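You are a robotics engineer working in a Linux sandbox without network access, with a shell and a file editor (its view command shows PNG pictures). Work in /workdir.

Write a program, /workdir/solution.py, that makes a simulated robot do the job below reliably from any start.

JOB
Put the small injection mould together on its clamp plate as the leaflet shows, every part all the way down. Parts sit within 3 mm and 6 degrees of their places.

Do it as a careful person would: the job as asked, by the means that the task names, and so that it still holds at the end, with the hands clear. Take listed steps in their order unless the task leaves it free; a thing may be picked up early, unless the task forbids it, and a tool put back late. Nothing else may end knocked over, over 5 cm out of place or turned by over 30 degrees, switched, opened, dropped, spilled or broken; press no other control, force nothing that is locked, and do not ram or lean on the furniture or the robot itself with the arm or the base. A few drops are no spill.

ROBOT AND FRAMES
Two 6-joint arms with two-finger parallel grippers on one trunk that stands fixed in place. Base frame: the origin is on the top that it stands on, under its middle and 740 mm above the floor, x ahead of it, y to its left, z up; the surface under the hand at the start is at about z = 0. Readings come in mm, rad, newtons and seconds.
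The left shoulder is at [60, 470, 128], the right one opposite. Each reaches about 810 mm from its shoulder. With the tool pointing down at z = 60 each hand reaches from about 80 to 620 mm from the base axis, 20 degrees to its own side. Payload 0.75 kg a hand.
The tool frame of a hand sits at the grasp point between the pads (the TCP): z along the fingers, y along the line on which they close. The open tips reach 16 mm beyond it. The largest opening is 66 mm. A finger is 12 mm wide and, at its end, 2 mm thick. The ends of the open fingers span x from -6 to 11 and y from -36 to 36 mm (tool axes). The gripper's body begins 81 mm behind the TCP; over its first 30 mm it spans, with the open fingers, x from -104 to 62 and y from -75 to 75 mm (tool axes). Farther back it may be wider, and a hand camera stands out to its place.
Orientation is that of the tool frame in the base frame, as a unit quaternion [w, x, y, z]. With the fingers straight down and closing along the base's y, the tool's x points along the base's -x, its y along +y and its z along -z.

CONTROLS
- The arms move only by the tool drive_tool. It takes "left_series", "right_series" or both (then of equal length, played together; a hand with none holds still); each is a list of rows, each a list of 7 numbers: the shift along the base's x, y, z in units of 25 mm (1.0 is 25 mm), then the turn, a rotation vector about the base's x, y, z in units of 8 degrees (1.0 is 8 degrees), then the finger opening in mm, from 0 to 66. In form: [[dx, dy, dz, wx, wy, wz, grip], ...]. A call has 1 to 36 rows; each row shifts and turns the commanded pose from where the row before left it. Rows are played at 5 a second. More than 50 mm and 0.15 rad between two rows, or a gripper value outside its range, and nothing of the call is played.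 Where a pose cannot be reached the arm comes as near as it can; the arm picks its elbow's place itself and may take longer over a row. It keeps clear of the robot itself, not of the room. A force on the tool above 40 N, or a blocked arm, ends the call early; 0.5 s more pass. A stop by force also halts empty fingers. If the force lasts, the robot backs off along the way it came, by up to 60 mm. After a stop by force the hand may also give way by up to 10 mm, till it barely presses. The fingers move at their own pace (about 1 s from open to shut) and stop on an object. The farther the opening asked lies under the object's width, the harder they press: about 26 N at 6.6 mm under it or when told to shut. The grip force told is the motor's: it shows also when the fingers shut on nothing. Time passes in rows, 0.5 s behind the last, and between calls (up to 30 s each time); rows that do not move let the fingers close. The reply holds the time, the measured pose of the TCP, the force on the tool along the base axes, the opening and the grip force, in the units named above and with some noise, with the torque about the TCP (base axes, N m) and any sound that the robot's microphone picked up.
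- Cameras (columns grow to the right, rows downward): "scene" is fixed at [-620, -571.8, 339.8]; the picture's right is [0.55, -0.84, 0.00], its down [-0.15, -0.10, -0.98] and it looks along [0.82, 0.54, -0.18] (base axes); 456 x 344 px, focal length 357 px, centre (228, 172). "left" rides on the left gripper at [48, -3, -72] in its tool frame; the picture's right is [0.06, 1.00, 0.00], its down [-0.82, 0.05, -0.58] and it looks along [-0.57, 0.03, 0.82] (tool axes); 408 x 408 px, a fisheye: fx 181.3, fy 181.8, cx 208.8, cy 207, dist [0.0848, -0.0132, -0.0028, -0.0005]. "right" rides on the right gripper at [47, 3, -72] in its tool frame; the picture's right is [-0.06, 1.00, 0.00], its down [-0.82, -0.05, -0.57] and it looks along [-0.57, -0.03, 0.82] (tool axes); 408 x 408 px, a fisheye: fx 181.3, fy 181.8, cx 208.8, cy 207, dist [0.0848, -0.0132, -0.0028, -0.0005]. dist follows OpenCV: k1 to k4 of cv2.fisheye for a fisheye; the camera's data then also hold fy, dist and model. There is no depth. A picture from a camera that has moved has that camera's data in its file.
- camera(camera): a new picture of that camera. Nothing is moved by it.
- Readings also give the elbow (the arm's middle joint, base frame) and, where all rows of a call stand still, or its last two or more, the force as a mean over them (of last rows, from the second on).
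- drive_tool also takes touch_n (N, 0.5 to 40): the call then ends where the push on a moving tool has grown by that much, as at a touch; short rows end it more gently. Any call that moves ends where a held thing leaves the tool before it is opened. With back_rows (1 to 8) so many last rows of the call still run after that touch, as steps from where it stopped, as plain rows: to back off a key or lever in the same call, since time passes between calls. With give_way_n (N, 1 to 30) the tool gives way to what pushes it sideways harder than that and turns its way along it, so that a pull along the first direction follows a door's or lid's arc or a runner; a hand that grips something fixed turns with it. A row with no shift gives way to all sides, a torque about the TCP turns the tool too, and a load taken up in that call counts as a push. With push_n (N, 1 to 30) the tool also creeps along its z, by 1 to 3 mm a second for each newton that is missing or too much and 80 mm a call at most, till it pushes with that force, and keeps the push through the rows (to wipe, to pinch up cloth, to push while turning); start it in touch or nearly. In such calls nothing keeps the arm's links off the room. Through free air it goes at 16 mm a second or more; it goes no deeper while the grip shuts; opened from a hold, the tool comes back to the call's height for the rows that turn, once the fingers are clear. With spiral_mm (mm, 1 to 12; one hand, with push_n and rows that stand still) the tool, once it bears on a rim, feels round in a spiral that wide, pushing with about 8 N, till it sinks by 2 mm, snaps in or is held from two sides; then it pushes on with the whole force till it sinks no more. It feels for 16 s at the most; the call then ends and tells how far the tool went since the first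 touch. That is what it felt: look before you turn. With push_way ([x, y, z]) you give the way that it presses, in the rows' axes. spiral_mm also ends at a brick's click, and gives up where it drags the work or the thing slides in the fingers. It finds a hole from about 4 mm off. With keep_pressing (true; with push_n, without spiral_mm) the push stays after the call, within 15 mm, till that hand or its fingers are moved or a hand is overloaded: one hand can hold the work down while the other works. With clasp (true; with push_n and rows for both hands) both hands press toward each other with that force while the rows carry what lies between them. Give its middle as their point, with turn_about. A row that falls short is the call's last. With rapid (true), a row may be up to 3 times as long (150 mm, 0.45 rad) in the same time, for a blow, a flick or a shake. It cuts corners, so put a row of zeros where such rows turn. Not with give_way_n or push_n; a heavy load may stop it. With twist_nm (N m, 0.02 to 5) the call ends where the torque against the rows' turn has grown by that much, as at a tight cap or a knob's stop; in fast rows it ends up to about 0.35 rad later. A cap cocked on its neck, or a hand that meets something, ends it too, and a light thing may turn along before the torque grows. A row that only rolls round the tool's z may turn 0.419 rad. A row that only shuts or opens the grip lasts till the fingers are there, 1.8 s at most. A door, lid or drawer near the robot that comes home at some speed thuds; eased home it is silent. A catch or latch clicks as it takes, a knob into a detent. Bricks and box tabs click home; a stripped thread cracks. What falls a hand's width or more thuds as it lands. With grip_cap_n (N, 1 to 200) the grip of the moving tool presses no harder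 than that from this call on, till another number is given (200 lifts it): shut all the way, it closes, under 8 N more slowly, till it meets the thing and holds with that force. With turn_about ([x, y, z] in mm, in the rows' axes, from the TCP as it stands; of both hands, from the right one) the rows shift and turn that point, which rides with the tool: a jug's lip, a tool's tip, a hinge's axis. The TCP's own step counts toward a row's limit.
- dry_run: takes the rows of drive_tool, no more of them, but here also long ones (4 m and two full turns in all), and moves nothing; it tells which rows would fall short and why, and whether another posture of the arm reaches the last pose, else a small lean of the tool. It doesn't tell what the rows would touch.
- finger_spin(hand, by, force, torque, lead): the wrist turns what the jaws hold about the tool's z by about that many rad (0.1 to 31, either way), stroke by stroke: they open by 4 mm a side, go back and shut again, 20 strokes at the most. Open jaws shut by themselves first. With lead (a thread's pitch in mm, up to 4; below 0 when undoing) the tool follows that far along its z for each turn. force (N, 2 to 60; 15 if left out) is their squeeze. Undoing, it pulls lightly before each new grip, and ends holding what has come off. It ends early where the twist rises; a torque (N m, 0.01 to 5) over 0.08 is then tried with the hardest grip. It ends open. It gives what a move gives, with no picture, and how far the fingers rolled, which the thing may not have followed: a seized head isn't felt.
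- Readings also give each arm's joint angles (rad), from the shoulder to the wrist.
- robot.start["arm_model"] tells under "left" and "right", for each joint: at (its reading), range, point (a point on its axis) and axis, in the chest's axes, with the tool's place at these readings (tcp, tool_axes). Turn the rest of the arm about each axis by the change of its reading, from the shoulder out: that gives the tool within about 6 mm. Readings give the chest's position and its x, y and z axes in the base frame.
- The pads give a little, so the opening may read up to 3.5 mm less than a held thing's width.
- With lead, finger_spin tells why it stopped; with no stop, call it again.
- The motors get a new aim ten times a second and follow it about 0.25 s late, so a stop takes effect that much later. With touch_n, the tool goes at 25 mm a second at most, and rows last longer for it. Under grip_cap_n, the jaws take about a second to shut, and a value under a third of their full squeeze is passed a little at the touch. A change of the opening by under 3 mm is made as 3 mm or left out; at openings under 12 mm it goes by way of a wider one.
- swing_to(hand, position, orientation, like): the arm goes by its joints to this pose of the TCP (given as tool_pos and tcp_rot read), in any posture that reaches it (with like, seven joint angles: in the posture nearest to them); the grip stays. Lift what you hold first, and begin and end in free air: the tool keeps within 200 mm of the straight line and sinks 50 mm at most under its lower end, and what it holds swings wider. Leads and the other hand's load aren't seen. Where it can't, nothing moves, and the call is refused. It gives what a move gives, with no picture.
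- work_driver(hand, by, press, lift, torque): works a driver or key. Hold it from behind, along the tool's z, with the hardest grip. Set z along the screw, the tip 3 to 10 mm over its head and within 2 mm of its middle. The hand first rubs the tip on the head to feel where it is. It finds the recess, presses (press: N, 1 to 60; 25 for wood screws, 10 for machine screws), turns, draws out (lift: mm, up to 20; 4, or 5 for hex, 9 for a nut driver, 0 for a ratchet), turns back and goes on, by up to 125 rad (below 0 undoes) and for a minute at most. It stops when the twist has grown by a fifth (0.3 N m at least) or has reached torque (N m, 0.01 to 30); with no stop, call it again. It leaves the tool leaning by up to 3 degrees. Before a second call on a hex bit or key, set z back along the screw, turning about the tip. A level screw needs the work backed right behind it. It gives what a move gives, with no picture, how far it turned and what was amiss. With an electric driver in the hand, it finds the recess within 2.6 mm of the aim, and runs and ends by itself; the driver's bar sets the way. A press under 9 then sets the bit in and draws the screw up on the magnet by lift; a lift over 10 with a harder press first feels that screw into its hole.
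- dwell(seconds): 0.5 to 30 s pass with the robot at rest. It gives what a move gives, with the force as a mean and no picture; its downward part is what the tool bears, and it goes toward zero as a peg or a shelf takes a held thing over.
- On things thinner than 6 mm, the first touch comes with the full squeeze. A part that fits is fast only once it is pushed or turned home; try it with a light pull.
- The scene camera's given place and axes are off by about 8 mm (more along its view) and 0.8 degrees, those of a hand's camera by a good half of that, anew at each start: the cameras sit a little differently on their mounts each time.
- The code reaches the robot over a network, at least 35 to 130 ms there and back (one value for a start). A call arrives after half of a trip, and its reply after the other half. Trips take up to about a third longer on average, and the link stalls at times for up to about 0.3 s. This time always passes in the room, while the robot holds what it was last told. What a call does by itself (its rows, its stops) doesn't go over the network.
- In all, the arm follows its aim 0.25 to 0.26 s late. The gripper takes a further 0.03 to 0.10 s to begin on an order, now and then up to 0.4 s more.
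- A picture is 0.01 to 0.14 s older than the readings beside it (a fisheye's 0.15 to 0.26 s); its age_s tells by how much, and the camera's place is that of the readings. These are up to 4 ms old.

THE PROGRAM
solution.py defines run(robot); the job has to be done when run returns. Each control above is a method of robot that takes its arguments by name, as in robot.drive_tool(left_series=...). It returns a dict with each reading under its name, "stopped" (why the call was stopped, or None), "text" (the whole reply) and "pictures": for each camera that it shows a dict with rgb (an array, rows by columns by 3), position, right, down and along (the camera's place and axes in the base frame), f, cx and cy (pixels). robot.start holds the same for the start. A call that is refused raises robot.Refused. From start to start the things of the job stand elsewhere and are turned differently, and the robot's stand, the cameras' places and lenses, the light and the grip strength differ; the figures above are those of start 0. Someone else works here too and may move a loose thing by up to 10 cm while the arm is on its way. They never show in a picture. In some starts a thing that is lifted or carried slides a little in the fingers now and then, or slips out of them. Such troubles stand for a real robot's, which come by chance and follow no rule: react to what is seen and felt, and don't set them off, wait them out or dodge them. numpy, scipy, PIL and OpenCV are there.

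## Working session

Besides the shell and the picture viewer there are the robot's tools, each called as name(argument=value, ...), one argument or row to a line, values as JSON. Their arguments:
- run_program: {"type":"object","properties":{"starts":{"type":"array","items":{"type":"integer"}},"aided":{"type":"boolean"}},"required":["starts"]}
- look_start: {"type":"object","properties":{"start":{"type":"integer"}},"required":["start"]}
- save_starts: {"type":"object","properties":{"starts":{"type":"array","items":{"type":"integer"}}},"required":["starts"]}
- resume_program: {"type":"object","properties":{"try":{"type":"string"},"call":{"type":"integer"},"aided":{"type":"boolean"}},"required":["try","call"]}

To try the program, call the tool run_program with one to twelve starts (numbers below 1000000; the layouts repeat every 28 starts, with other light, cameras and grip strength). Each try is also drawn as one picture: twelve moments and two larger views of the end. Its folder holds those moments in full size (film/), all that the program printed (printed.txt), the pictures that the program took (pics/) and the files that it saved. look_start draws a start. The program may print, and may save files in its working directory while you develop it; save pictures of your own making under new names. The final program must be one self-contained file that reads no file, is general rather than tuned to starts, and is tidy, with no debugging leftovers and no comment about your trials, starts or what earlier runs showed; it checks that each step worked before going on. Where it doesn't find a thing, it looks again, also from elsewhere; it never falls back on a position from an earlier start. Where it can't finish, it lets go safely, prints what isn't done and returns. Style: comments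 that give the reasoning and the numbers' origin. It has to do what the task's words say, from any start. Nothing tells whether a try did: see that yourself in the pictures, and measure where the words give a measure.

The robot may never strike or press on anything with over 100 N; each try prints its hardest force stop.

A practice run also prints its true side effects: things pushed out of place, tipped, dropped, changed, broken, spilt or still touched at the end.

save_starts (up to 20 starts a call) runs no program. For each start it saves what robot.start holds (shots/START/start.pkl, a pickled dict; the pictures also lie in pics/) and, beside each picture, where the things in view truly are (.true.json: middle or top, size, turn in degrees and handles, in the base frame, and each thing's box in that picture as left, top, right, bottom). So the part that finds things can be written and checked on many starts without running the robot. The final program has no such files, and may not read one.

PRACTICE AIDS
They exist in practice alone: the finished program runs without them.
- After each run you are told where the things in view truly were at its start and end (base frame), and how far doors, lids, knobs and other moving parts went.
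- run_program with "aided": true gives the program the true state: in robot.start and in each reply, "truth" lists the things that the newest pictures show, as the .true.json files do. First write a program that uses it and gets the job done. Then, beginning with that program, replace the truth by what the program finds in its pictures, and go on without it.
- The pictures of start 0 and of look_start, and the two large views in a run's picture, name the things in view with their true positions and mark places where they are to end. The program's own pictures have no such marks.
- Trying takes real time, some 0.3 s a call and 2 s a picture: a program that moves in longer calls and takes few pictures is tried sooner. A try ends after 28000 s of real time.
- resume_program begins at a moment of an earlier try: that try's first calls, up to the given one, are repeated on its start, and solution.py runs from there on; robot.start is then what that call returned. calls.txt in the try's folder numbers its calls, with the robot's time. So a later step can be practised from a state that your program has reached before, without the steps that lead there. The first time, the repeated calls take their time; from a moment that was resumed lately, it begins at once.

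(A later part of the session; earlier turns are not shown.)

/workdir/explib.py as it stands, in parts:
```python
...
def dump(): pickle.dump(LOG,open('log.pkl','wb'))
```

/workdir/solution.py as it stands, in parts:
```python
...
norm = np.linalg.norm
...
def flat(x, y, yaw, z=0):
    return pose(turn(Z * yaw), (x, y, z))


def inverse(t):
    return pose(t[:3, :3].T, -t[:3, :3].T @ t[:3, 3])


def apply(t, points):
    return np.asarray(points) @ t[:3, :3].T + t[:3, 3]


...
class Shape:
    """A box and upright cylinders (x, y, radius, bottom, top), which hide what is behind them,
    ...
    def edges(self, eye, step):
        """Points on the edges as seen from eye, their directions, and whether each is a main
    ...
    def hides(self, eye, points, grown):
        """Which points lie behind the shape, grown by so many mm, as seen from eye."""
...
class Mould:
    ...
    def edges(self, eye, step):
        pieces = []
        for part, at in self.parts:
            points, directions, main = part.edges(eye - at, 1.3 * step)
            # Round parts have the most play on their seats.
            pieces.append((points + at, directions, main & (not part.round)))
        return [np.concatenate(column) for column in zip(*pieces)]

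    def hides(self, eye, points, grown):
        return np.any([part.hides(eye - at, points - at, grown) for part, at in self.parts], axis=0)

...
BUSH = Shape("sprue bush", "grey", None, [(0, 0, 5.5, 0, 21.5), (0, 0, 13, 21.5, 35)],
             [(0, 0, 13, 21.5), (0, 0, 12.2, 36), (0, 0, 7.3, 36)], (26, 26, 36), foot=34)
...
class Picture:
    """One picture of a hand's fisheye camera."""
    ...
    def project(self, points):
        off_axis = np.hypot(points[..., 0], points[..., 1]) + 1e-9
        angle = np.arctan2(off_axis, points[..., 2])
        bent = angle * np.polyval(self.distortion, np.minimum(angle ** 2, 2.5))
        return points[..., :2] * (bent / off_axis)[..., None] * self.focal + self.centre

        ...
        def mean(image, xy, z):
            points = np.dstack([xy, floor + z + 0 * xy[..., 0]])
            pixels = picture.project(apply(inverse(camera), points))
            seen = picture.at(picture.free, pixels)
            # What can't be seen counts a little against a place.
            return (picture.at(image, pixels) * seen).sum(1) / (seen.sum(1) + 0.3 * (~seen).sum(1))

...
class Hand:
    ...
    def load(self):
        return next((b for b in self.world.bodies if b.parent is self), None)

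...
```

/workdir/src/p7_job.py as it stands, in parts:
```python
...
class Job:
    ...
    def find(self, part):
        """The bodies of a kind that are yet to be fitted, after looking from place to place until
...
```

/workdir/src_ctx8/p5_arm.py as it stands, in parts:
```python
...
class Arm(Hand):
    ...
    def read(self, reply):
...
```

run_program(
  starts=[2000,2001,2002,2003,2004,2005,2006,2007,2008,2009,2010,2011],
)

```text
start 2000: the program ran to its end; ended at 774 s after 348 calls; force stops 1, the hardest at 40 N; side effects: none; picture: runs/036_start2000/film.png
truly, at the start (base frame, mm): mould clamp plate middle [155.0, -26.0, 54.0], turned 104.0 degrees; spacer block middle [262.0, -169.0, 22.0], turned 74.0 degrees; spacer block middle [212.0, -223.0, 22.0], turned 99.0 degrees; ejector pin plate middle [101.0, -265.0, 39.0], turned 97.0 degrees; return spring middle [245.0, 210.0, 31.0], turned 81.0 degrees; return spring middle [251.0, 248.0, 31.0], turned 81.0 degrees; core plate middle [21.0, -172.0, 10.0], turned 94.0 degrees; core insert middle [174.0, 179.0, 12.0], turned 127.0 degrees; core insert middle [166.0, 133.0, 12.0], turned 99.0 degrees; cavity plate middle [29.0, 159.0, 11.0], turned 92.0 degrees; sprue bush middle [258.0, 289.0, 30.0], turned 81.0 degrees; locating ring middle [174.0, 289.0, 6.0], turned 88.0 degrees; parts block middle [252.0, 252.0, 13.0], turned 81.0 degrees
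truly, at the end (base frame, mm): mould clamp plate middle [154.0, -24.0, 54.0], turned 104.0 degrees; spacer block middle [170.0, -84.0, 38.0], turned 104.0 degrees; spacer block middle [139.0, 36.0, 38.0], turned 104.0 degrees; ejector pin plate middle [154.0, -24.0, 55.0], turned 104.0 degrees; core plate middle [154.0, -24.0, 70.0], turned 104.0 degrees; cavity plate middle [154.0, -24.0, 91.0], turned 104.0 degrees; sprue bush middle [154.0, -24.0, 98.0], turned 94.0 degrees; locating ring middle [154.0, -25.0, 108.0], turned 87.0 degrees; parts block middle [252.0, 251.0, 13.0], turned 82.0 degrees

start 2001: the program ran to its end; ended at 704 s after 328 calls; force stops 0; side effects: none; picture: runs/036_start2001/film.png
truly, at the start (base frame, mm): mould clamp plate middle [151.0, -39.0, 54.0], turned 97.0 degrees; spacer block middle [261.0, -136.0, 22.0], turned 72.0 degrees; spacer block middle [220.0, -279.0, 22.0], turned 108.0 degrees; ejector pin plate middle [120.0, -222.0, 39.0], turned 88.0 degrees; return spring middle [260.0, 217.0, 31.0], turned 88.0 degrees; return spring middle [262.0, 255.0, 31.0], turned 88.0 degrees; core plate middle [6.0, -265.0, 10.0], turned 56.0 degrees; core insert middle [29.0, 91.0, 12.0], turned 92.0 degrees; core insert middle [239.0, 116.0, 12.0], turned 97.0 degrees; cavity plate middle [25.0, 233.0, 11.0], turned 108.0 degrees; sprue bush middle [263.0, 297.0, 30.0], turned 88.0 degrees; locating ring middle [175.0, 321.0, 6.0], turned 110.0 degrees; parts block middle [262.0, 259.0, 13.0], turned 88.0 degrees
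truly, at the end (base frame, mm): mould clamp plate middle [150.0, -38.0, 54.0], turned 98.0 degrees; spacer block middle [158.0, -99.0, 38.0], turned 97.0 degrees; spacer block middle [142.0, 24.0, 38.0], turned 98.0 degrees; ejector pin plate middle [149.0, -38.0, 55.0], turned 97.0 degrees; core plate middle [149.0, -38.0, 70.0], turned 98.0 degrees; cavity plate middle [150.0, -37.0, 91.0], turned 98.0 degrees; sprue bush middle [150.0, -37.0, 98.0], turned 88.0 degrees; locating ring middle [150.0, -37.0, 108.0], turned 97.0 degrees; parts block middle [261.0, 259.0, 13.0], turned 87.0 degrees

start 2002: the program ran to its end; ended at 771 s after 341 calls; force stops 1, the hardest at 40 N; side effects: none; picture: runs/036_start2002/film.png
truly, at the start (base frame, mm): mould clamp plate middle [146.0, -55.0, 54.0], turned 69.0 degrees; spacer block middle [251.0, -202.0, 22.0], turned 101.0 degrees; spacer block middle [262.0, -259.0, 22.0], turned 108.0 degrees; ejector pin plate middle [109.0, -237.0, 39.0], turned 111.0 degrees; return spring middle [216.0, 131.0, 31.0], turned 66.0 degrees; return spring middle [231.0, 165.0, 31.0], turned 66.0 degrees; core plate middle [5.0, -171.0, 10.0], turned 83.0 degrees; core insert middle [24.0, 126.0, 12.0], turned 86.0 degrees; core insert middle [155.0, 145.0, 12.0], turned 68.0 degrees; cavity plate middle [30.0, 286.0, 11.0], turned 79.0 degrees; sprue bush middle [248.0, 204.0, 30.0], turned 66.0 degrees; locating ring middle [140.0, 298.0, 6.0], turned 116.0 degrees; parts block middle [233.0, 169.0, 13.0], turned 66.0 degrees
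truly, at the end (base frame, mm): mould clamp plate middle [144.0, -56.0, 54.0], turned 70.0 degrees; spacer block middle [166.0, 3.0, 38.0], turned 70.0 degrees; spacer block middle [123.0, -113.0, 38.0], turned 70.0 degrees; ejector pin plate middle [144.0, -56.0, 55.0], turned -110.0 degrees; core plate middle [144.0, -56.0, 70.0], turned 69.0 degrees; cavity plate middle [144.0, -55.0, 91.0], turned 70.0 degrees; sprue bush middle [144.0, -55.0, 98.0], turned 69.0 degrees; locating ring middle [144.0, -56.0, 108.0], turned 109.0 degrees; parts block middle [234.0, 169.0, 13.0], turned 66.0 degrees

start 2003: the program ran to its end; ended at 815 s after 358 calls; force stops 0; side effects: none; picture: runs/036_start2003/film.png
truly, at the start (base frame, mm): mould clamp plate middle [117.0, 41.0, 54.0], turned -100.0 degrees; spacer block middle [-19.0, 146.0, 22.0], turned -120.0 degrees; spacer block middle [-36.0, 302.0, 22.0], turned -69.0 degrees; ejector pin plate middle [91.0, 264.0, 39.0], turned -81.0 degrees; return spring middle [-37.0, -140.0, 31.0], turned -108.0 degrees; return spring middle [-49.0, -176.0, 31.0], turned -108.0 degrees; core plate middle [199.0, 248.0, 10.0], turned -97.0 degrees; core insert middle [49.0, -112.0, 12.0], turned -108.0 degrees; core insert middle [120.0, -112.0, 12.0], turned -67.0 degrees; cavity plate middle [188.0, -247.0, 11.0], turned -78.0 degrees; sprue bush middle [-62.0, -216.0, 30.0], turned -108.0 degrees; locating ring middle [-6.0, -302.0, 6.0], turned -118.0 degrees; brass bush middle [504.0, -461.0, 15.0], turned 0.0 degrees; brass bush middle [504.0, -498.0, 15.0], turned 0.0 degrees; brass bush middle [504.0, -541.0, 15.0], turned 0.0 degrees; sensor cover middle [509.0, 511.0, 25.0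], turned -89.0 degrees
truly, at the end (base frame, mm): mould clamp plate middle [115.0, 43.0, 54.0], turned -101.0 degrees; spacer block middle [127.0, 104.0, 38.0], turned -101.0 degrees; spacer block middle [103.0, -18.0, 38.0], turned -101.0 degrees; ejector pin plate middle [115.0, 43.0, 55.0], turned -101.0 degrees; core plate middle [115.0, 42.0, 70.0], turned -101.0 degrees; core insert middle [119.0, 62.0, 82.0], turned -80.0 degrees; cavity plate middle [115.0, 42.0, 91.0], turned -101.0 degrees; sprue bush middle [115.0, 42.0, 98.0], turned -111.0 degrees; locating ring middle [115.0, 42.0, 108.0], turned -111.0 degrees; brass bush middle [556.0, -462.0, 15.0], turned 0.0 degrees; parts bin middle [580.0, -500.0, 60.0], turned -89.0 degrees; parts bin middle [580.0, 540.0, 60.0], turned -89.0 degrees

start 2004: the program ran to its end; ended at 884 s after 421 calls; force stops 3, the hardest at 44 N; side effects: none; picture: runs/036_start2004/film.png
truly, at the start (base frame, mm): mould clamp plate middle [128.0, 112.0, 54.0], turned -87.0 degrees; spacer block middle [3.0, 174.0, 22.0], turned -79.0 degrees; spacer block middle [42.0, 309.0, 22.0], turned -78.0 degrees; ejector pin plate middle [119.0, 291.0, 39.0], turned -95.0 degrees; return spring middle [57.0, -128.0, 31.0], turned -95.0 degrees; return spring middle [53.0, -166.0, 31.0], turned -95.0 degrees; core plate middle [204.0, 326.0, 10.0], turned -90.0 degrees; core insert middle [118.0, -32.0, 12.0], turned -96.0 degrees; core insert middle [0.0, -97.0, 12.0], turned -93.0 degrees; cavity plate middle [217.0, -91.0, 11.0], turned -129.0 degrees; sprue bush middle [50.0, -208.0, 30.0], turned -95.0 degrees; locating ring middle [127.0, -248.0, 6.0], turned -71.0 degrees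; mould leaflet middle [460.0, 155.0, 133.0], turned -95.0 degrees; brass bush middle [554.0, -448.0, 15.0], turned 0.0 degrees; brass bush middle [606.0, -412.0, 15.0], turned 0.0 degrees; parts bin middle [630.0, -450.0, 60.0], turned -89.0 degrees
truly, at the end (base frame, mm): mould clamp plate middle [127.0, 112.0, 54.0], turned -87.0 degrees; spacer block middle [124.0, 175.0, 38.0], turned -88.0 degrees; spacer block middle [130.0, 51.0, 38.0], turned -87.0 degrees; ejector pin plate middle [127.0, 112.0, 55.0], turned 93.0 degrees; core plate middle [127.0, 112.0, 70.0], turned -87.0 degrees; cavity plate middle [127.0, 113.0, 91.0], turned -87.0 degrees; sprue bush middle [111.0, 285.0, 13.0], turned 170.0 degrees; locating ring middle [127.0, -248.0, 6.0], turned -71.0 degrees; mould leaflet middle [460.0, 155.0, 133.0], turned -95.0 degrees
Not done: sprue bush, locating ring (no sprue bush is to be seen).

start 2005: the program ran to its end; ended at 799 s after 370 calls; force stops 3, the hardest at 40 N; side effects: none; picture: runs/036_start2005/film.png
truly, at the start (base frame, mm): mould clamp plate middle [163.0, 16.0, 54.0], turned -95.0 degrees; spacer block middle [21.0, 121.0, 22.0], turned -127.0 degrees; spacer block middle [11.0, 259.0, 22.0], turned -63.0 degrees; ejector pin plate middle [105.0, 217.0, 39.0], turned -107.0 degrees; return spring middle [36.0, -154.0, 31.0], turned -93.0 degrees; return spring middle [34.0, -192.0, 31.0], turned -93.0 degrees; core plate middle [226.0, 211.0, 10.0], turned -71.0 degrees; core insert middle [132.0, -163.0, 12.0], turned -90.0 degrees; core insert middle [243.0, -90.0, 12.0], turned -126.0 degrees; cavity plate middle [218.0, -264.0, 11.0], turned -85.0 degrees; sprue bush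 middle [32.0, -234.0, 30.0], turned -93.0 degrees; locating ring middle [137.0, -321.0, 6.0], turned -84.0 degrees; mould leaflet middle [430.0, 117.0, 133.0], turned -93.0 degrees; parts block middle [34.0, -196.0, 13.0], turned -93.0 degrees
truly, at the end (base frame, mm): mould clamp plate middle [161.0, 17.0, 54.0], turned -95.0 degrees; spacer block middle [155.0, -45.0, 38.0], turned -95.0 degrees; spacer block middle [167.0, 78.0, 38.0], turned -95.0 degrees; ejector pin plate middle [161.0, 17.0, 55.0], turned -95.0 degrees; core plate middle [161.0, 16.0, 70.0], turned -95.0 degrees; core insert middle [163.0, 36.0, 82.0], turned -92.0 degrees; core insert middle [159.0, -4.0, 82.0], turned -133.0 degrees; cavity plate middle [161.0, 16.0, 91.0], turned -95.0 degrees; sprue bush middle [161.0, 16.0, 98.0], turned -88.0 degrees; locating ring middle [161.0, 16.0, 108.0], turned -88.0 degrees; mould leaflet middle [430.0, 117.0, 133.0], turned -93.0 degrees; parts block middle [34.0, -196.0, 13.0], turned -92.0 degrees

start 2006: the program ran to its end; ended at 758 s after 362 calls; force stops 0; side effects: none; picture: runs/036_start2006/film.png
truly, at the start (base frame, mm): mould clamp plate middle [156.0, 4.0, 54.0], turned -69.0 degrees; spacer block middle [17.0, 81.0, 22.0], turned -100.0 degrees; spacer block middle [34.0, 221.0, 22.0], turned -94.0 degrees; ejector pin plate middle [124.0, 225.0, 39.0], turned -82.0 degrees; return spring middle [9.0, -234.0, 31.0], turned -101.0 degrees; return spring middle [2.0, -271.0, 31.0], turned -101.0 degrees; core plate middle [247.0, 224.0, 10.0], turned -67.0 degrees; core insert middle [168.0, -139.0, 12.0], turned -96.0 degrees; core insert middle [-13.0, -179.0, 12.0], turned -81.0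 degrees; cavity plate middle [243.0, -324.0, 11.0], turned -90.0 degrees; sprue bush middle [-6.0, -312.0, 30.0], turned -101.0 degrees; locating ring middle [96.0, -312.0, 6.0], turned -101.0 degrees; mould leaflet middle [469.0, -4.0, 133.0], turned -100.0 degrees; parts bin middle [630.0, 490.0, 60.0], turned -89.0 degrees
truly, at the end (base frame, mm): mould clamp plate middle [154.0, -1.0, 54.0], turned -69.0 degrees; spacer block middle [177.0, -60.0, 38.0], turned -69.0 degrees; spacer block middle [132.0, 57.0, 38.0], turned -69.0 degrees; ejector pin plate middle [154.0, -1.0, 55.0], turned -69.0 degrees; return spring middle [140.0, 34.0, 45.0], turned -107.0 degrees; core plate middle [154.0, -2.0, 70.0], turned -69.0 degrees; core insert middle [161.0, -21.0, 82.0], turned -77.0 degrees; core insert middle [147.0, 17.0, 82.0], turned -63.0 degrees; cavity plate middle [154.0, -2.0, 91.0], turned -69.0 degrees; sprue bush middle [154.0, -2.0, 98.0], turned -99.0 degrees; locating ring middle [154.0, -2.0, 108.0], turned -98.0 degrees; parts block middle [2.0, -274.0, 13.0], turned -101.0 degrees

start 2007: the program ran to its end; ended at 786 s after 360 calls; force stops 1, the hardest at 40 N; side effects: none; picture: runs/036_start2007/film.png
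truly, at the start (base frame, mm): mould clamp plate middle [131.0, 63.0, 54.0], turned -110.0 degrees; spacer block middle [79.0, 211.0, 22.0], turned -60.0 degrees; spacer block middle [-23.0, 250.0, 22.0], turned -88.0 degrees; ejector pin plate middle [153.0, 307.0, 39.0], turned -64.0 degrees; return spring middle [37.0, -154.0, 31.0], turned -115.0 degrees; return spring middle [21.0, -189.0, 31.0], turned -115.0 degrees; core plate middle [259.0, 268.0, 10.0], turned -83.0 degrees; core insert middle [235.0, -13.0, 12.0], turned -110.0 degrees; core insert middle [172.0, -187.0, 12.0], turned -68.0 degrees; cavity plate middle [261.0, -212.0, 11.0], turned -85.0 degrees; sprue bush middle [4.0, -227.0, 30.0], turned -115.0 degrees; locating ring middle [164.0, -250.0, 6.0], turned -109.0 degrees; mould leaflet middle [471.0, 114.0, 133.0], turned -103.0 degrees; brass bush middle [554.0, -491.0, 15.0], turned 0.0 degrees; brass bush middle [554.0, -448.0, 15.0], turned 0.0 degrees; brass bush middle [554.0, -411.0, 15.0], turned 0.0 degrees
truly, at the end (base frame, mm): mould clamp plate middle [131.0, 63.0, 54.0], turned -109.0 degrees; spacer block middle [110.0, 5.0, 38.0], turned -109.0 degrees; spacer block middle [152.0, 122.0, 38.0], turned -109.0 degrees; ejector pin plate middle [131.0, 63.0, 55.0], turned -110.0 degrees; core plate middle [131.0, 63.0, 70.0], turned -109.0 degrees; core insert middle [138.0, 82.0, 82.0], turned -102.0 degrees; core insert middle [124.0, 44.0, 82.0], turned -89.0 degrees; cavity plate middle [131.0, 63.0, 91.0], turned -109.0 degrees; sprue bush middle [131.0, 63.0, 99.0], turned -121.0 degrees; locating ring middle [131.0, 63.0, 108.0], turned -99.0 degrees; brass bush middle [606.0, -412.0, 15.0], turned 0.0 degrees

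start 2008: the program ran to its end; ended at 755 s after 351 calls; force stops 0; side effects: none; picture: runs/036_start2008/film.png
truly, at the start (base frame, mm): mould clamp plate middle [155.0, 54.0, 54.0], turned -108.0 degrees; spacer block middle [14.0, 142.0, 22.0], turned -113.0 degrees; spacer block middle [58.0, 268.0, 22.0], turned -89.0 degrees; ejector pin plate middle [169.0, 340.0, 39.0], turned -73.0 degrees; return spring middle [34.0, -114.0, 31.0], turned -83.0 degrees; return spring middle [38.0, -152.0, 31.0], turned -83.0 degrees; core plate middle [272.0, 271.0, 10.0], turned -98.0 degrees; core insert middle [130.0, -107.0, 12.0], turned -117.0 degrees; core insert middle [165.0, -158.0, 12.0], turned -107.0 degrees; cavity plate middle [271.0, -168.0, 11.0], turned -103.0 degrees; sprue bush middle [44.0, -193.0, 30.0], turned -83.0 degrees; locating ring middle [142.0, -241.0, 6.0], turned -119.0 degrees; mould leaflet middle [450.0, 115.0, 133.0], turned -91.0 degrees; brass bush middle [554.0, -491.0, 15.0], turned 0.0 degrees; brass bush middle [554.0, -448.0, 15.0], turned 0.0 degrees; brass bush middle [554.0, -411.0, 15.0], turned 0.0 degrees
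truly, at the end (base frame, mm): mould clamp plate middle [153.0, 47.0, 54.0], turned -108.0 degrees; spacer block middle [134.0, -12.0, 38.0], turned -108.0 degrees; spacer block middle [173.0, 106.0, 38.0], turned -109.0 degrees; ejector pin plate middle [153.0, 47.0, 55.0], turned -108.0 degrees; core plate middle [153.0, 46.0, 70.0], turned -108.0 degrees; core insert middle [159.0, 65.0, 82.0], turned -131.0 degrees; core insert middle [147.0, 27.0, 82.0], turned -128.0 degrees; cavity plate middle [153.0, 46.0, 91.0], turned -108.0 degrees; sprue bush middle [153.0, 46.0, 98.0], turned -81.0 degrees; locating ring middle [153.0, 46.0, 108.0], turned -123.0 degrees

start 2009: the program ran to its end; ended at 825 s after 369 calls; force stops 2, the hardest at 40 N; side effects: none; picture: runs/036_start2009/film.png
truly, at the start (base frame, mm): mould clamp plate middle [115.0, 51.0, 54.0], turned -85.0 degrees; spacer block middle [-71.0, 177.0, 22.0], turned -103.0 degrees; spacer block middle [-37.0, 227.0, 22.0], turned -91.0 degrees; ejector pin plate middle [44.0, 253.0, 39.0], turned -81.0 degrees; return spring middle [-6.0, -92.0, 31.0], turned -115.0 degrees; return spring middle [-22.0, -127.0, 31.0], turned -115.0 degrees; core plate middle [201.0, 283.0, 10.0], turned -81.0 degrees; core insert middle [66.0, -101.0, 12.0], turned -96.0 degrees; core insert middle [59.0, -164.0, 12.0], turned -101.0 degrees; cavity plate middle [155.0, -146.0, 11.0], turned -71.0 degrees; sprue bush middle [-40.0, -165.0, 30.0], turned -115.0 degrees; locating ring middle [41.0, -317.0, 6.0], turned -82.0 degrees; mould leaflet middle [380.0, 116.0, 133.0], turned -85.0 degrees; sensor cover middle [509.0, 511.0, 25.0], turned -89.0 degrees; brass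 bush middle [504.0, -461.0, 15.0], turned 0.0 degrees; brass bush middle [504.0, -498.0, 15.0], turned 0.0 degrees
truly, at the end (base frame, mm): mould clamp plate middle [114.0, 46.0, 54.0], turned -85.0 degrees; spacer block middle [120.0, -16.0, 38.0], turned -85.0 degrees; spacer block middle [109.0, 108.0, 38.0], turned -85.0 degrees; ejector pin plate middle [114.0, 46.0, 55.0], turned -85.0 degrees; core plate middle [114.0, 46.0, 70.0], turned -85.0 degrees; cavity plate middle [114.0, 46.0, 91.0], turned -85.0 degrees; sprue bush middle [114.0, 45.0, 98.0], turned -114.0 degrees; locating ring middle [114.0, 46.0, 108.0], turned -76.0 degrees; brass bush middle [504.0, -498.0, 15.0], turned 0.0 degrees; brass bush middle [556.0, -462.0, 15.0], turned 0.0 degrees; parts bin middle [580.0, -500.0, 60.0], turned -89.0 degrees; parts bin middle [580.0, 540.0, 60.0], turned -89.0 degrees; mould leaflet middle [380.0, 116.0, 133.0], turned -85.0 degrees

start 2010: the program ran to its end; ended at 691 s after 332 calls; force stops 1, the hardest at 40 N; side effects: none; picture: runs/036_start2010/film.png
truly, at the start (base frame, mm): mould clamp plate middle [108.0, -10.0, 54.0], turned 90.0 degrees; spacer block middle [226.0, -91.0, 22.0], turned 56.0 degrees; spacer block middle [228.0, -171.0, 22.0], turned 83.0 degrees; ejector pin plate middle [146.0, -271.0, 39.0], turned 114.0 degrees; return spring middle [221.0, 184.0, 31.0], turned 110.0 degrees; return spring middle [208.0, 220.0, 31.0], turned 110.0 degrees; core plate middle [29.0, -281.0, 10.0], turned 101.0 degrees; core insert middle [252.0, 63.0, 12.0], turned 55.0 degrees; core insert middle [107.0, 193.0, 12.0], turned 62.0 degrees; cavity plate middle [-3.0, 213.0, 11.0],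 turned 105.0 degrees; sprue bush middle [194.0, 259.0, 30.0], turned 110.0 degrees; locating ring middle [103.0, 289.0, 6.0], turned 92.0 degrees; parts block middle [207.0, 223.0, 13.0], turned 110.0 degrees
truly, at the end (base frame, mm): mould clamp plate middle [108.0, -7.0, 54.0], turned 90.0 degrees; spacer block middle [107.0, -69.0, 38.0], turned 90.0 degrees; spacer block middle [108.0, 55.0, 38.0], turned 90.0 degrees; ejector pin plate middle [107.0, -7.0, 55.0], turned 89.0 degrees; return spring middle [106.0, -45.0, 45.0], turned 107.0 degrees; core plate middle [107.0, -6.0, 70.0], turned 90.0 degrees; cavity plate middle [107.0, -7.0, 91.0], turned 90.0 degrees; sprue bush middle [107.0, -6.0, 98.0], turned 104.0 degrees; locating ring middle [107.0, -7.0, 108.0], turned 91.0 degrees; parts block middle [208.0, 223.0, 13.0], turned 111.0 degrees

start 2011: the program ran to its end; ended at 689 s after 332 calls; force stops 0; side effects: none; picture: runs/036_start2011/film.png
truly, at the start (base frame, mm): mould clamp plate middle [114.0, 8.0, 54.0], turned 89.0 degrees; spacer block middle [143.0, -143.0, 22.0], turned 97.0 degrees; spacer block middle [236.0, -242.0, 22.0], turned 101.0 degrees; ejector pin plate middle [119.0, -278.0, 39.0], turned 91.0 degrees; return spring middle [259.0, 139.0, 31.0], turned 105.0 degrees; return spring middle [249.0, 176.0, 31.0], turned 105.0 degrees; core plate middle [19.0, -257.0, 10.0], turned 73.0 degrees; core insert middle [221.0, 10.0, 12.0], turned 93.0 degrees; core insert middle [97.0, 142.0, 12.0], turned 93.0 degrees; cavity plate middle [20.0, 209.0, 11.0], turned 105.0 degrees; sprue bush middle [238.0, 216.0, 30.0], turned 105.0 degrees; locating ring middle [207.0, 317.0, 6.0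], turned 75.0 degrees; parts block middle [248.0, 180.0, 13.0], turned 105.0 degrees
truly, at the end (base frame, mm): mould clamp plate middle [114.0, 8.0, 54.0], turned 90.0 degrees; spacer block middle [115.0, 71.0, 38.0], turned 89.0 degrees; spacer block middle [114.0, -53.0, 38.0], turned 90.0 degrees; ejector pin plate middle [114.0, 8.0, 55.0], turned 89.0 degrees; return spring middle [114.0, -30.0, 45.0], turned 105.0 degrees; core plate middle [114.0, 9.0, 70.0], turned 90.0 degrees; cavity plate middle [114.0, 9.0, 91.0], turned 90.0 degrees; sprue bush middle [114.0, 9.0, 98.0], turned 106.0 degrees; locating ring middle [114.0, 9.0, 108.0], turned 74.0 degrees; parts block middle [248.0, 180.0, 13.0], turned 105.0 degrees
```

```bash
cd /workdir; python3 dr.py 036 | grep -v "passed its limit at 4\|4 looks" | cut -c1-170; awk '/PLAN sprue bush/{c++} c>=1' runs/036_start2004/notes.txt | head -60 | cut -c1-190
```

```text
== runs/036_start2000
== runs/036_start2001
== runs/036_start2002
== runs/036_start2003
== runs/036_start2004
100    FAILED the spacer block is not where it was
336    FAILED the sprue bush is not all the way down
357    FAILED the sprue bush doesn't show in the hand
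367    FAILED the sprue bush is not where it was
373    FAILED the sprue bush is not where it was
== runs/036_start2005
24    ODD 24 stopped in row 6 (left hand): the held thing left the tool; the commanded pose is now the measured one ['stopped in row 6 (left hand): the held
32 [2 looks] ejector pin plate 0 left pitch 0 at [ 96 215 0] posture -1  c0
== runs/036_start2006
112 [0 looks] spacer block -62 left pitch 24 at [18 82 -0] posture -1 to (([ 40., 140., 0.]), 0)  c30
221    ODD 221 stopped in row 7 (right hand): the held thing left the tool; the commanded pose is now the measured one ['stopped in row 7 (right hand): the h
229 [2 looks] core insert -20 right pitch 0 at [ 169 -137 -0] posture -1  c0
329    FAILED the fingers missed the locating ring
335 [2 looks] locating ring 0 right pitch 8 at [ 175 -362 -0] posture -1  c0
== runs/036_start2007
== runs/036_start2008
== runs/036_start2009
== runs/036_start2010
== runs/036_start2011
246    FAILED the cavity plate is not where it was
249    FAILED the cavity plate is not where it was
PLAN sprue bush 0.00 right  pitch 16.00 at [  52.37 -208.01   11.85] posture -1 to None clamp [126.02 113.31]
  look 284 r pabl:0.96/0.6 lori:0.91/1.4 spbu:0.78/0.5
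  look 286 r pabl:0.98/0.5 lori:0.91/1.2 spbu:0.57/2.1
pick off [-1.41  0.56  0.66 -0.05  0.27 -0.15]
  look 292 r spbu:0.71/2.1 pabl:0.98/0.8 lori:0.91/1.3
    held [12.49  0.22 41.5 ] [-0.86  1.89  0.24] gap 25.10
vantage 0.77 [-0.09  0.28]
  look 294 r spbu:0.91/1.5 clpl:0.95/1.9
    held [12.82  0.31 41.35] [-1.08  2.66  0.3 ] gap 25.10
  look 297 r spbu:0.80/0.9 clpl:0.87/1.0
    held [13.06  0.37 41.2 ] [-1.17  3.    0.33] gap 25.10
miss 0.34 height 10.48
engaged True -0.33
   press 5 3 0.90
   press 5 3 1.38
   press 5 5 3.46
   press 5 5 5.49
engaged False -5.91
lowered False 15.35
   press 6 6 10.38
   press 6 6 15.00
   press 6 6 16.05
   press 6 6 16.52
   press 12 6 16.60
pressed 5
pressed 94.93
ODD 319 stopped in row 7 (right hand): the force on the tool passed its limit at 40 N (the readings are from after the stop); the commanded pose is now the measured one ['stopped in row 7 (r
   press 27 0 0.52
pressed 94.41
pressed 95.06
ODD 326 stopped in row 5 (right hand): the force on the tool passed its limit at 44 N (the readings are from after the stop); the commanded pose is now the measured one ['stopped in row 5 (r
   press 31 0 -0.35
pressed 95.40
pressed 94.03
ODD 333 stopped in row 5 (right hand): the force on the tool passed its limit at 41 N (the readings are from after the stop); the commanded pose is now the measured one ['stopped in row 5 (r
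   press 31 0 -0.50
pressed 94.64
FAILED the sprue bush is not all the way down
cost 0.00 [np.float64(0.0), np.float64(2.9)]
PLAN sprue bush 0.00 left  pitch 0.00 at [126.   114.52  85.39] posture -1 to None clamp [125.92 114.49]
  look 339 l clpl:0.98/0.7 spbu:0.53/3.1
  look 341 l clpl:0.95/1.8 spbu:0.56/1.9
pick off [-0.49  1.32  0.71  0.19 -0.16 -0.06]
  look 348 l spbu?:0.47/2.8 clpl:0.87/1.1
    held [ 3.28  0.   42.19] [0. 0. 0.] gap 26.20
  look 350 l spbu:0.50/3.3 clpl:0.87/0.9
    held [ 6.26  0.1  34.16] [-0.83  1.75  0.01] gap 26.20
vantage 0.73 [0.33 0.13]
  look 352 l spbu?:0.46/2.0 clpl:0.97/1.2
    held [ 6.26  0.1  34.15] [-0.83  1.75  0.01] gap 26.20
  look 354 l spbu?:0.49/1.9 clpl:0.97/0.8
    held [ 6.26  0.1  34.15] [-0.83  1.75  0.01] gap 26.20
  look 356 l clpl:0.97/0.5
    held [ 6.26  0.1  34.15] [-0.83  1.75  0.01] gap 26.20
FAILED the sprue bush doesn't show in the hand
cost 0.00 [np.float64(0.0), inf]
PLAN sprue bush 0.00 left  pitch 0.00 at [100.67 278.93   0.  ] posture -1 to None clamp [125.37 114.42]
  look 365 l clpl:0.98/1.1 spbu:0.51/0.3
  look 367 l spbu?:0.47/1.1
FAILED the sprue bush is not where it was
```

```bash
cd /workdir && python3 ov.py 036_start2004 284 286 292 297 339 348 -s 2 -b 80,100,340,340
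```

```text
(no output)
```

View /workdir/v/a.png

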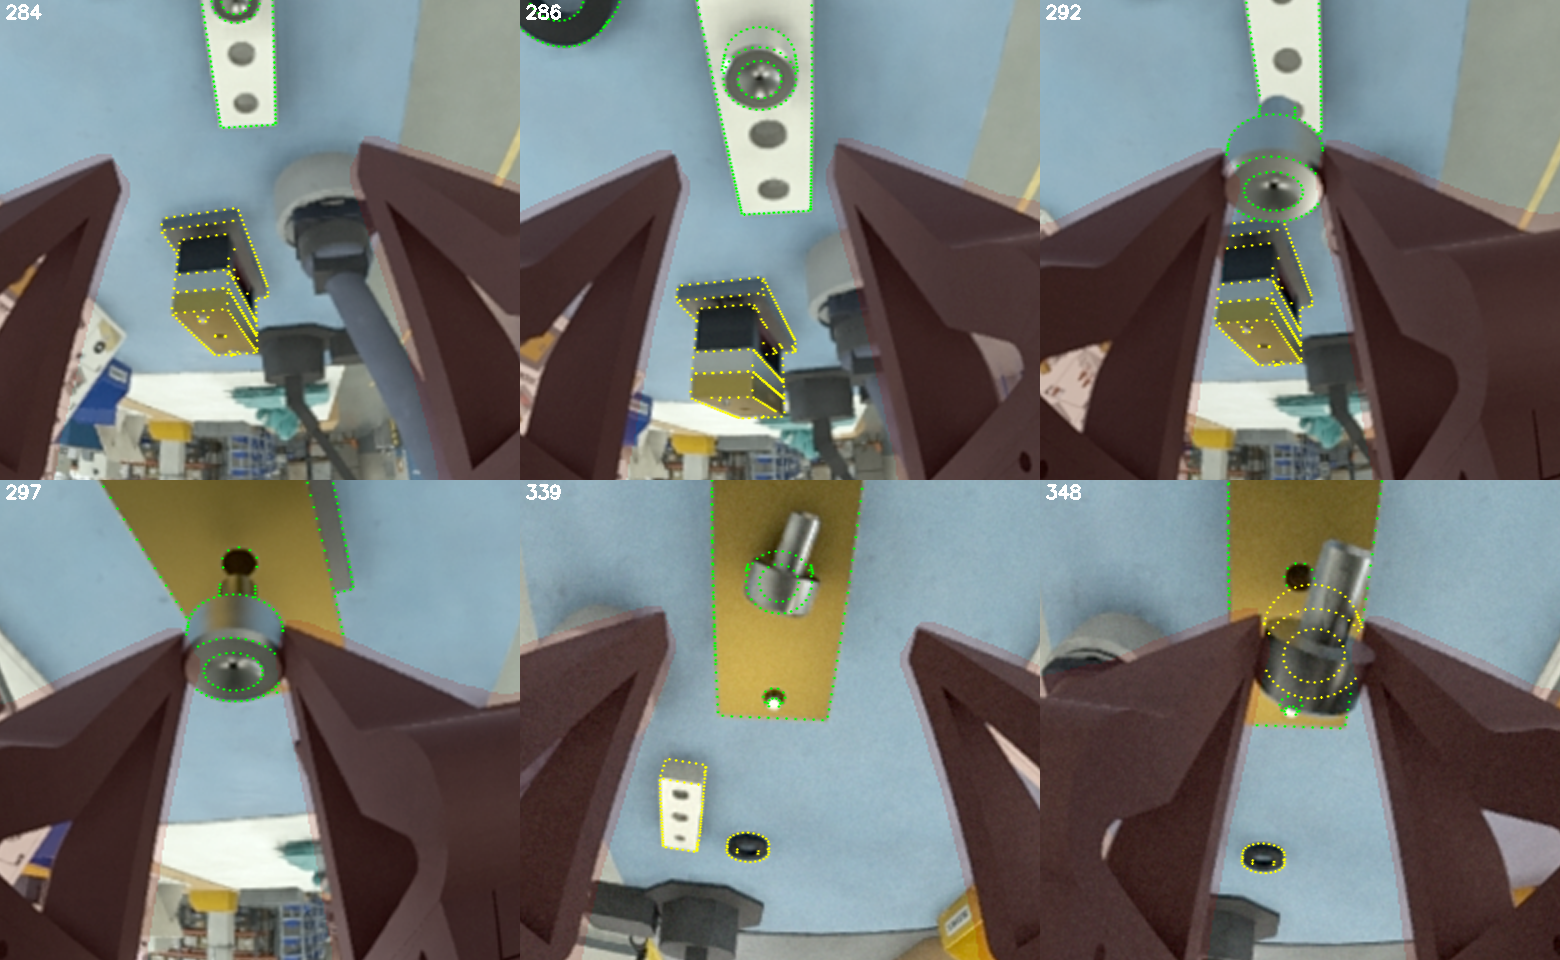

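```bash
cd /workdir && python3 - <<'E'
import glob,re
for run in sorted(glob.glob('runs/0[23][0-9]_*/notes.txt')):
    if run[5:8] not in ('026','031','032','034','036'): continue
    T=open(run).read();i=T.find('PLAN sprue bush')
    if i<0: continue
    seg=T[i:].split('PLAN locating')[0].split('\n');out=[];held=[]
    for l in seg:
        w=l.split();v=[float(x) for x in re.findall(r'-?\d+\.?\d*',l)]
        if not w: continue
        if w[0]=='PLAN': out.append(w[4][0]+'%d'%v[1])
        if w[0]=='held': held.append(v[4])
        if w[0]=='miss': out.append('t'+'/'.join('%.1f'%h for h in held)+' m%.1f'%v[0]);held=[]
        if w[0]=='engaged': out.append('e%.1f'%v[0])
        if w[0]=='press' and v[0]==5: out.append('(%.1f)'%v[2])
        if w[0]=='lowered': out.append('l%.0f'%v[0])
        if w[0]=='FAILED': out.append('F');break
    print(run[14:-10],*out)
E
```

```text
196 r0 t2.0/2.1/2.6 m0.5 e-5.1 l5
197 l0 t2.3/2.6/2.9 m0.3 e-3.8 (3.3) e-7.1 l13
198 l0 t1.1/1.5/1.7 m0.5 e-3.8 (4.6) e-8.4 l4
199 r0 t1.7/2.2/2.8 m1.1 e-4.8 l7
200 l0 t2.6/2.8/2.9 m0.4 e-6.2 l5
201 r8 t0.7/1.0/1.2 m0.5 e-3.6 (5.7) e-9.4 l12
202 r0 t2.1/2.5/2.7 m0.3 e-3.7 (4.7) e-8.4 l7
203 r0 t2.0/2.5/2.7 m0.5 e-5.8 l12
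204 r8 t1.8/2.2/2.3 m0.3 e-2.0 (5.7) e-7.7 l13
205 r0 t2.3/2.8/3.1 m0.2 e-6.0 l2
206 r0 t2.7/3.1/3.2 m1.4 e-3.8 (3.2) e-6.8 l2
213 r0 t2.2/2.7/2.9 m0.1 e-2.4 (3.6) e-6.0 l3
214 r0 t2.7/3.1/3.2 m0.5 e-5.0 l5
215 r8 t1.2/1.8/2.2 m0.7 e-3.4 (3.1) e-6.4 l12
216 r8 t1.4/1.7/2.0 m1.0 e-3.5 (6.3) e-9.7 l11
217 r8 t1.3/1.7/1.8 m0.4 e-3.0 (5.2) e-8.3 l11
218 l0 t1.8/2.0/2.0 m0.2 e-4.3 (3.7) e-7.9 l6
219 l0 t1.9/2.1/2.4 m0.4 e-3.4 (3.6) e-7.0 l8
220 l16 t1.3/1.6/1.8 m0.5 e-4.5 (4.5) e-7.6 l12
221 l0 t2.6/3.3/3.1 m0.9 e-4.6 l1
222 l0 t2.8/3.2/3.4 m0.4 e-3.6 (2.9) e-6.5 l4
223 r0 t1.8/2.1/2.4 m0.2 e-6.3 l13
224 r0 t2.3/2.9/3.0 m0.1 e-5.8 l8
229 r8 t1.1/1.5/1.8 m0.4 e-4.2 (4.6) e-8.8 l11
230 r0 t2.5/2.7/2.8 m0.0 e-4.2 (3.2) e-7.6 l10
231 r0 t1.6/2.2/2.4 m0.1 e-4.3 (3.6) e-7.8 l13
232 r8 t1.8/2.3/2.6 m0.6 e-5.2 l9
233 r0 t2.4/3.0/3.2 m0.1 e-2.8 (4.0) e-6.6 l-1
234 r0 t2.2/2.8/3.0 m0.4 e-3.5 (3.9) e-7.4 l2
235 l8 t1.8/2.2/2.3 m0.4 e-4.7 l4
236 l0 t2.9/3.2/3.4 m0.4 e-4.0 (3.2) e-7.2 l11
237 l0 t2.1/2.5/2.7 m0.4 e-4.0 (3.8) e-7.7 l13
238 l8 t1.7/1.9/2.0 m0.3 e-4.0 (4.0) e-8.1 l12
239 r0 t2.5/3.0/3.4 m0.3 e-5.1 l9
1016 r8 t0.8/0.9/1.1 m0.6 e-4.0 (5.7) e-9.7 l8
1023 r0 t2.2/2.8/3.1 m0.4 e-4.2 (3.4) e-7.6 l12
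1024 r16 t1.8/2.2/2.5 m0.1 e-2.5 (3.7) e-6.0 l13
1025 r0 t1.8/2.5/2.9 m0.5 e-4.7 l8
1027 r8 t2.1/2.7/2.9 m0.1 e-4.2 (2.8) e-6.9 l12
1029 r8 t0.7/0.7/0.7 m0.9 e-4.8 l13
1032 l16 t1.3/1.6/2.0 m0.5 e-2.3 (1.5) (2.6) (3.3) e-5.7 l16
1033 l0 t2.8/3.1/3.4 m0.4 e-4.2 (2.7) e-6.9 l9
226 l0 t1.5/1.8/1.9 m1.2 e-2.8 (4.5) e-7.3 l4
227 r0 t2.1/2.7/3.0 m0.5 e-5.1 l-2
228 l0 t2.0/2.3/2.6 m0.5 e-5.4 l-1
2000 l0 t2.4/2.8/3.0 m0.2 e-4.1 (4.0) e-8.0 l9
2001 l0 t2.0/2.5/2.6 m0.3 e-4.8 l17
2002 l8 t1.7/2.0/2.1 m0.6 e-3.5 (5.2) e-8.8 l12
2003 r0 t2.0/2.5/2.8 m0.2 e-2.8 (5.3) e-8.1 l9
2004 r16 t1.9/2.7/3.0 m0.3 e-0.3 (0.9) (1.4) (3.5) (5.5) e-5.9 l15 F
2005 r0 t2.2/2.8/3.1 m0.1 e-5.4 l7
2006 r0 t2.5/2.7/2.9 m0.3 e-5.0 l2
2007 r8 t1.9/2.2/2.5 m0.5 e-4.2 (3.6) e-7.7 l11
2008 r8 t1.8/2.2/2.4 m0.5 e-3.9 (4.8) e-8.7 l1
2009 r0 t1.2/1.7/1.8 m0.2 e-4.4 (5.0) e-9.4 l12
2010 l0 t1.6/2.2/2.5 m0.1 e-5.0 l-0
2011 l0 t2.0/2.4/2.7 m0.3 e-5.2 l-0
```

```bash
cd /workdir && cat > t17.py <<'E'
"""collect the bush's pictures"""
import sys,glob,pickle,numpy as np
import solution as S
out=[]
for run in sorted(sum([glob.glob(f'runs/{p}*/log.pkl') for p in sys.argv[1:]],[])):
    L=pickle.load(open(run,'rb'));on=False;k=0
    for e in L:
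        if e[0]=='call' and e[1]=='camera': pic=e[3]['pictures']
        if e[0]=='note' and e[1].startswith('PLAN'):
            if on: break
            on='sprue' in e[1]
            if on: pitch=float(e[1].split('pitch')[1].split()[0])
        if e[0]=='state' and on:
            _,n,name,cam,mount,gap,bodies,err,kk=e
            b=[x for x in bodies if x[0]=='sprue bush'][0]
            out.append(dict(run=run[5:-8],n=n,k=k,pitch=pitch,name=name,cam=cam,mount=mount,gap=gap,bush=b[1],seen=b[3],mould=bodies[0][1],block=bodies[1][1],pic=pic[name]));k+=1
pickle.dump(out,open('/tmp/bush.pkl','wb'));print(len(out))
E
python3 t17.py 032 034 036 && cat > t18.py <<'E'
import pickle,numpy as np,cv2,sys
import solution as S
D=pickle.load(open('/tmp/bush.pkl','rb'))
K=int(sys.argv[1]);sel=[d for d in D if d['k']==K]
sel=[d for d in sel if d['pitch']==16]+[d for d in sel if d['pitch']==8][:2]+[d for d in sel if d['pitch']==0][:5]
M=S.Shape("b","grey",None,S.BUSH.cylinders,S.BUSH.rims+[(0,0,5.5,0)],(26,26,36))
tiles=[];s=5
for d in sel:
    P=S.Picture(d['pic']);rel=S.inverse(d['cam'])@d['bush'];eye=S.inverse(rel)[:3,3]
    c=P.project(S.apply(rel,np.array([0,0,23.]))).astype(int);x0,y0=c[0]-32,c[1]-45
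    im=cv2.resize(np.ascontiguousarray(d['pic']['rgb'][y0:y0+90,x0:x0+64,::-1]),None,fx=s,fy=s,interpolation=cv2.INTER_CUBIC)
    p=M.edges(eye,2.5)[0];p=p[~M.hides(eye,p,-.15)]
    for u in P.project(S.apply(rel,p)): cv2.circle(im,tuple(np.rint((u-(x0,y0)+.5)*s-.5).astype(int)),1,(0,255,0),-1)
    cv2.putText(im,d['run'][9:]+' p%d'%d['pitch'],(2,14),0,.5,(0,0,255),1);tiles.append(im)
cv2.imwrite('v/a.png',np.vstack([np.hstack(tiles[:5]),np.hstack(tiles[5:10])]))
E
python3 t18.py 4
```

```text
205
```

View /workdir/v/a.png

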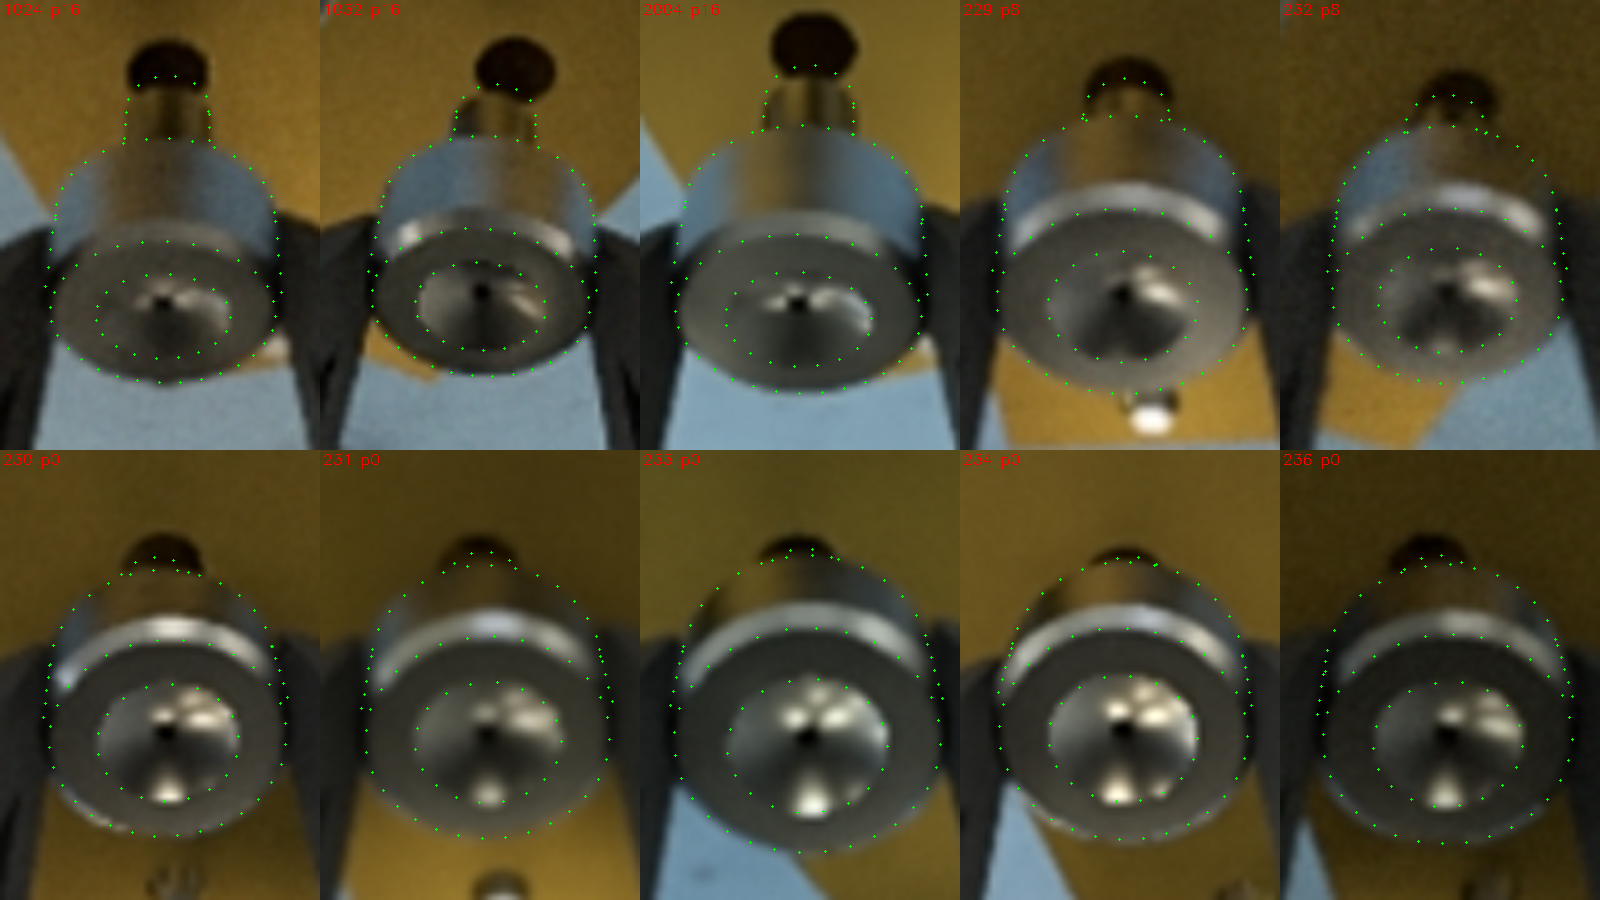

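```bash
cd /workdir && python3 - <<'E'
import glob,re,collections,numpy as np
np.set_printoptions(precision=2,suppress=True)
R=collections.defaultdict(list)
for run in sorted(glob.glob('runs/0[23][0-9]_*/notes.txt')):
    if run[5:8] not in ('026','031','032','034','036'): continue
    h=None
    for l in open(run):
        w=l.split();v=[float(x) for x in re.findall(r'-?\d+\.?\d*',l)]
        if not w: continue
        if w[0]=='PLAN': part=' '.join(w[1:3]);pitch=v[1];first=True;h=None
        if w[0]=='held': h=v
        if w[0]=='engaged' and first and h: R[part].append(h[:7]+[v[0],pitch]);first=False
for k,a in R.items():
    a=np.array(a);b=a[a[:,-1]==0];print(k,len(b),'mean',b.mean(0)[:8],'sd',b.std(0)[:8])
E
cat > t19.py <<'E'
import pickle,numpy as np,cv2,sys
import solution as S
D=pickle.load(open('/tmp/bush.pkl','rb'))
rows=[]
for K,pitches in ((1,(0,)),(1,(8,16)),(5,(0,8,16)),(4,(0,)),(4,(8,)),(4,(16,))):
    acc=[];gr=[];sl=[]
    for d in D:
        if d['k']!=K or d['pitch'] not in pitches or not d['seen']: continue
        P=S.Picture(d['pic']);rel=S.inverse(d['cam'])@d['bush'];eye=S.inverse(rel)[:3,3]
        a=np.arctan2(eye[1],eye[0]);rel=rel@S.flat(0,0,a);sl.append((np.degrees(np.arctan2(np.hypot(*eye[:2]),eye[2]-36)),np.linalg.norm(eye-(0,0,36))))
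        u,v=np.meshgrid(np.arange(-20,20,.1),np.arange(26,-20,-.1))
        px=P.project(S.apply(rel,np.dstack([v,u,0*u+36]))).astype(np.float32)
        im=cv2.remap(P.rgb,px[...,0],px[...,1],cv2.INTER_CUBIC);acc.append(im)
        l=np.log(cv2.GaussianBlur(im,(0,0),1.5).clip(0)+20);g=np.hypot(*[np.linalg.norm(x,axis=2) for x in np.gradient(l,axis=(0,1))]);gr.append(np.minimum(g,.05))
    print(K,pitches,len(acc),np.mean(sl,0))
    m=np.mean(gr,0);m=np.dstack([m/m.max()*255]*3).astype(np.uint8).copy()
    for r in (7.3,12.2):
        for t in np.arange(0,360,15): cv2.circle(m,(int(200+10*r*np.cos(np.radians(t))),int(260+10*r*np.sin(np.radians(t)))),1,(0,0,255),-1)
    rows.append(m)
cv2.imwrite('v/a.png',np.vstack([np.hstack(rows[:3]),np.hstack(rows[3:])]))
E
python3 t19.py
```

```text
ejector pin 60 mean [ 9.86  0.04 21.21  0.04 -0.23  0.02 51.77 -4.98] sd [0.79 0.07 1.31 0.11 0.83 0.18 0.09 2.47]
return spring 67 mean [ 1.78 -0.2  33.87  0.33 -2.24  0.   14.18 -7.23] sd [0.86 0.25 0.99 0.5  1.22 0.01 0.38 1.39]
spacer block 80 mean [ 3.27 -0.01 42.41  0.14  0.07  0.05 55.9  -7.73] sd [0.83 0.1  1.65 0.12 0.16 0.17 0.07 1.77]
core plate 60 mean [ 4.01  0.05 21.03 -0.18  0.02  0.04 55.84 -8.31] sd [0.96 0.06 1.15 0.15 0.13 0.14 0.09 1.54]
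core insert 71 mean [ 3.04 -0.05 30.32  0.08 -1.07 -0.   11.55 -7.46] sd [1.19 0.12 1.13 0.29 2.02 0.01 0.29 2.29]
cavity plate 49 mean [ 3.33  0.1  22.17 -0.12  0.05  0.03 55.86 -8.33] sd [0.99 0.07 2.18 0.18 0.67 0.13 0.09 1.64]
sprue bush 38 mean [ 3.77  0.16 43.14 -0.45  2.79  0.   24.8  -4.45] sd [0.85 0.46 0.7  0.92 0.43 0.01 0.19 0.96]
locating ring 44 mean [ 3.3  -0.03 19.73  0.16 -0.03 -0.   50.63 -8.98] sd [0.76 0.07 0.6  0.19 0.49 0.   0.59 2.01]
1 (0,) 21 [ 19.71 130.45]
1 (8, 16) 13 [ 27.67 130.76]
5 (0, 8, 16) 33 [ 38.99 135.46]
4 (0,) 21 [32.87 90.71]
4 (8,) 10 [40.9  92.89]
4 (16,) 3 [49.98 96.81]
```

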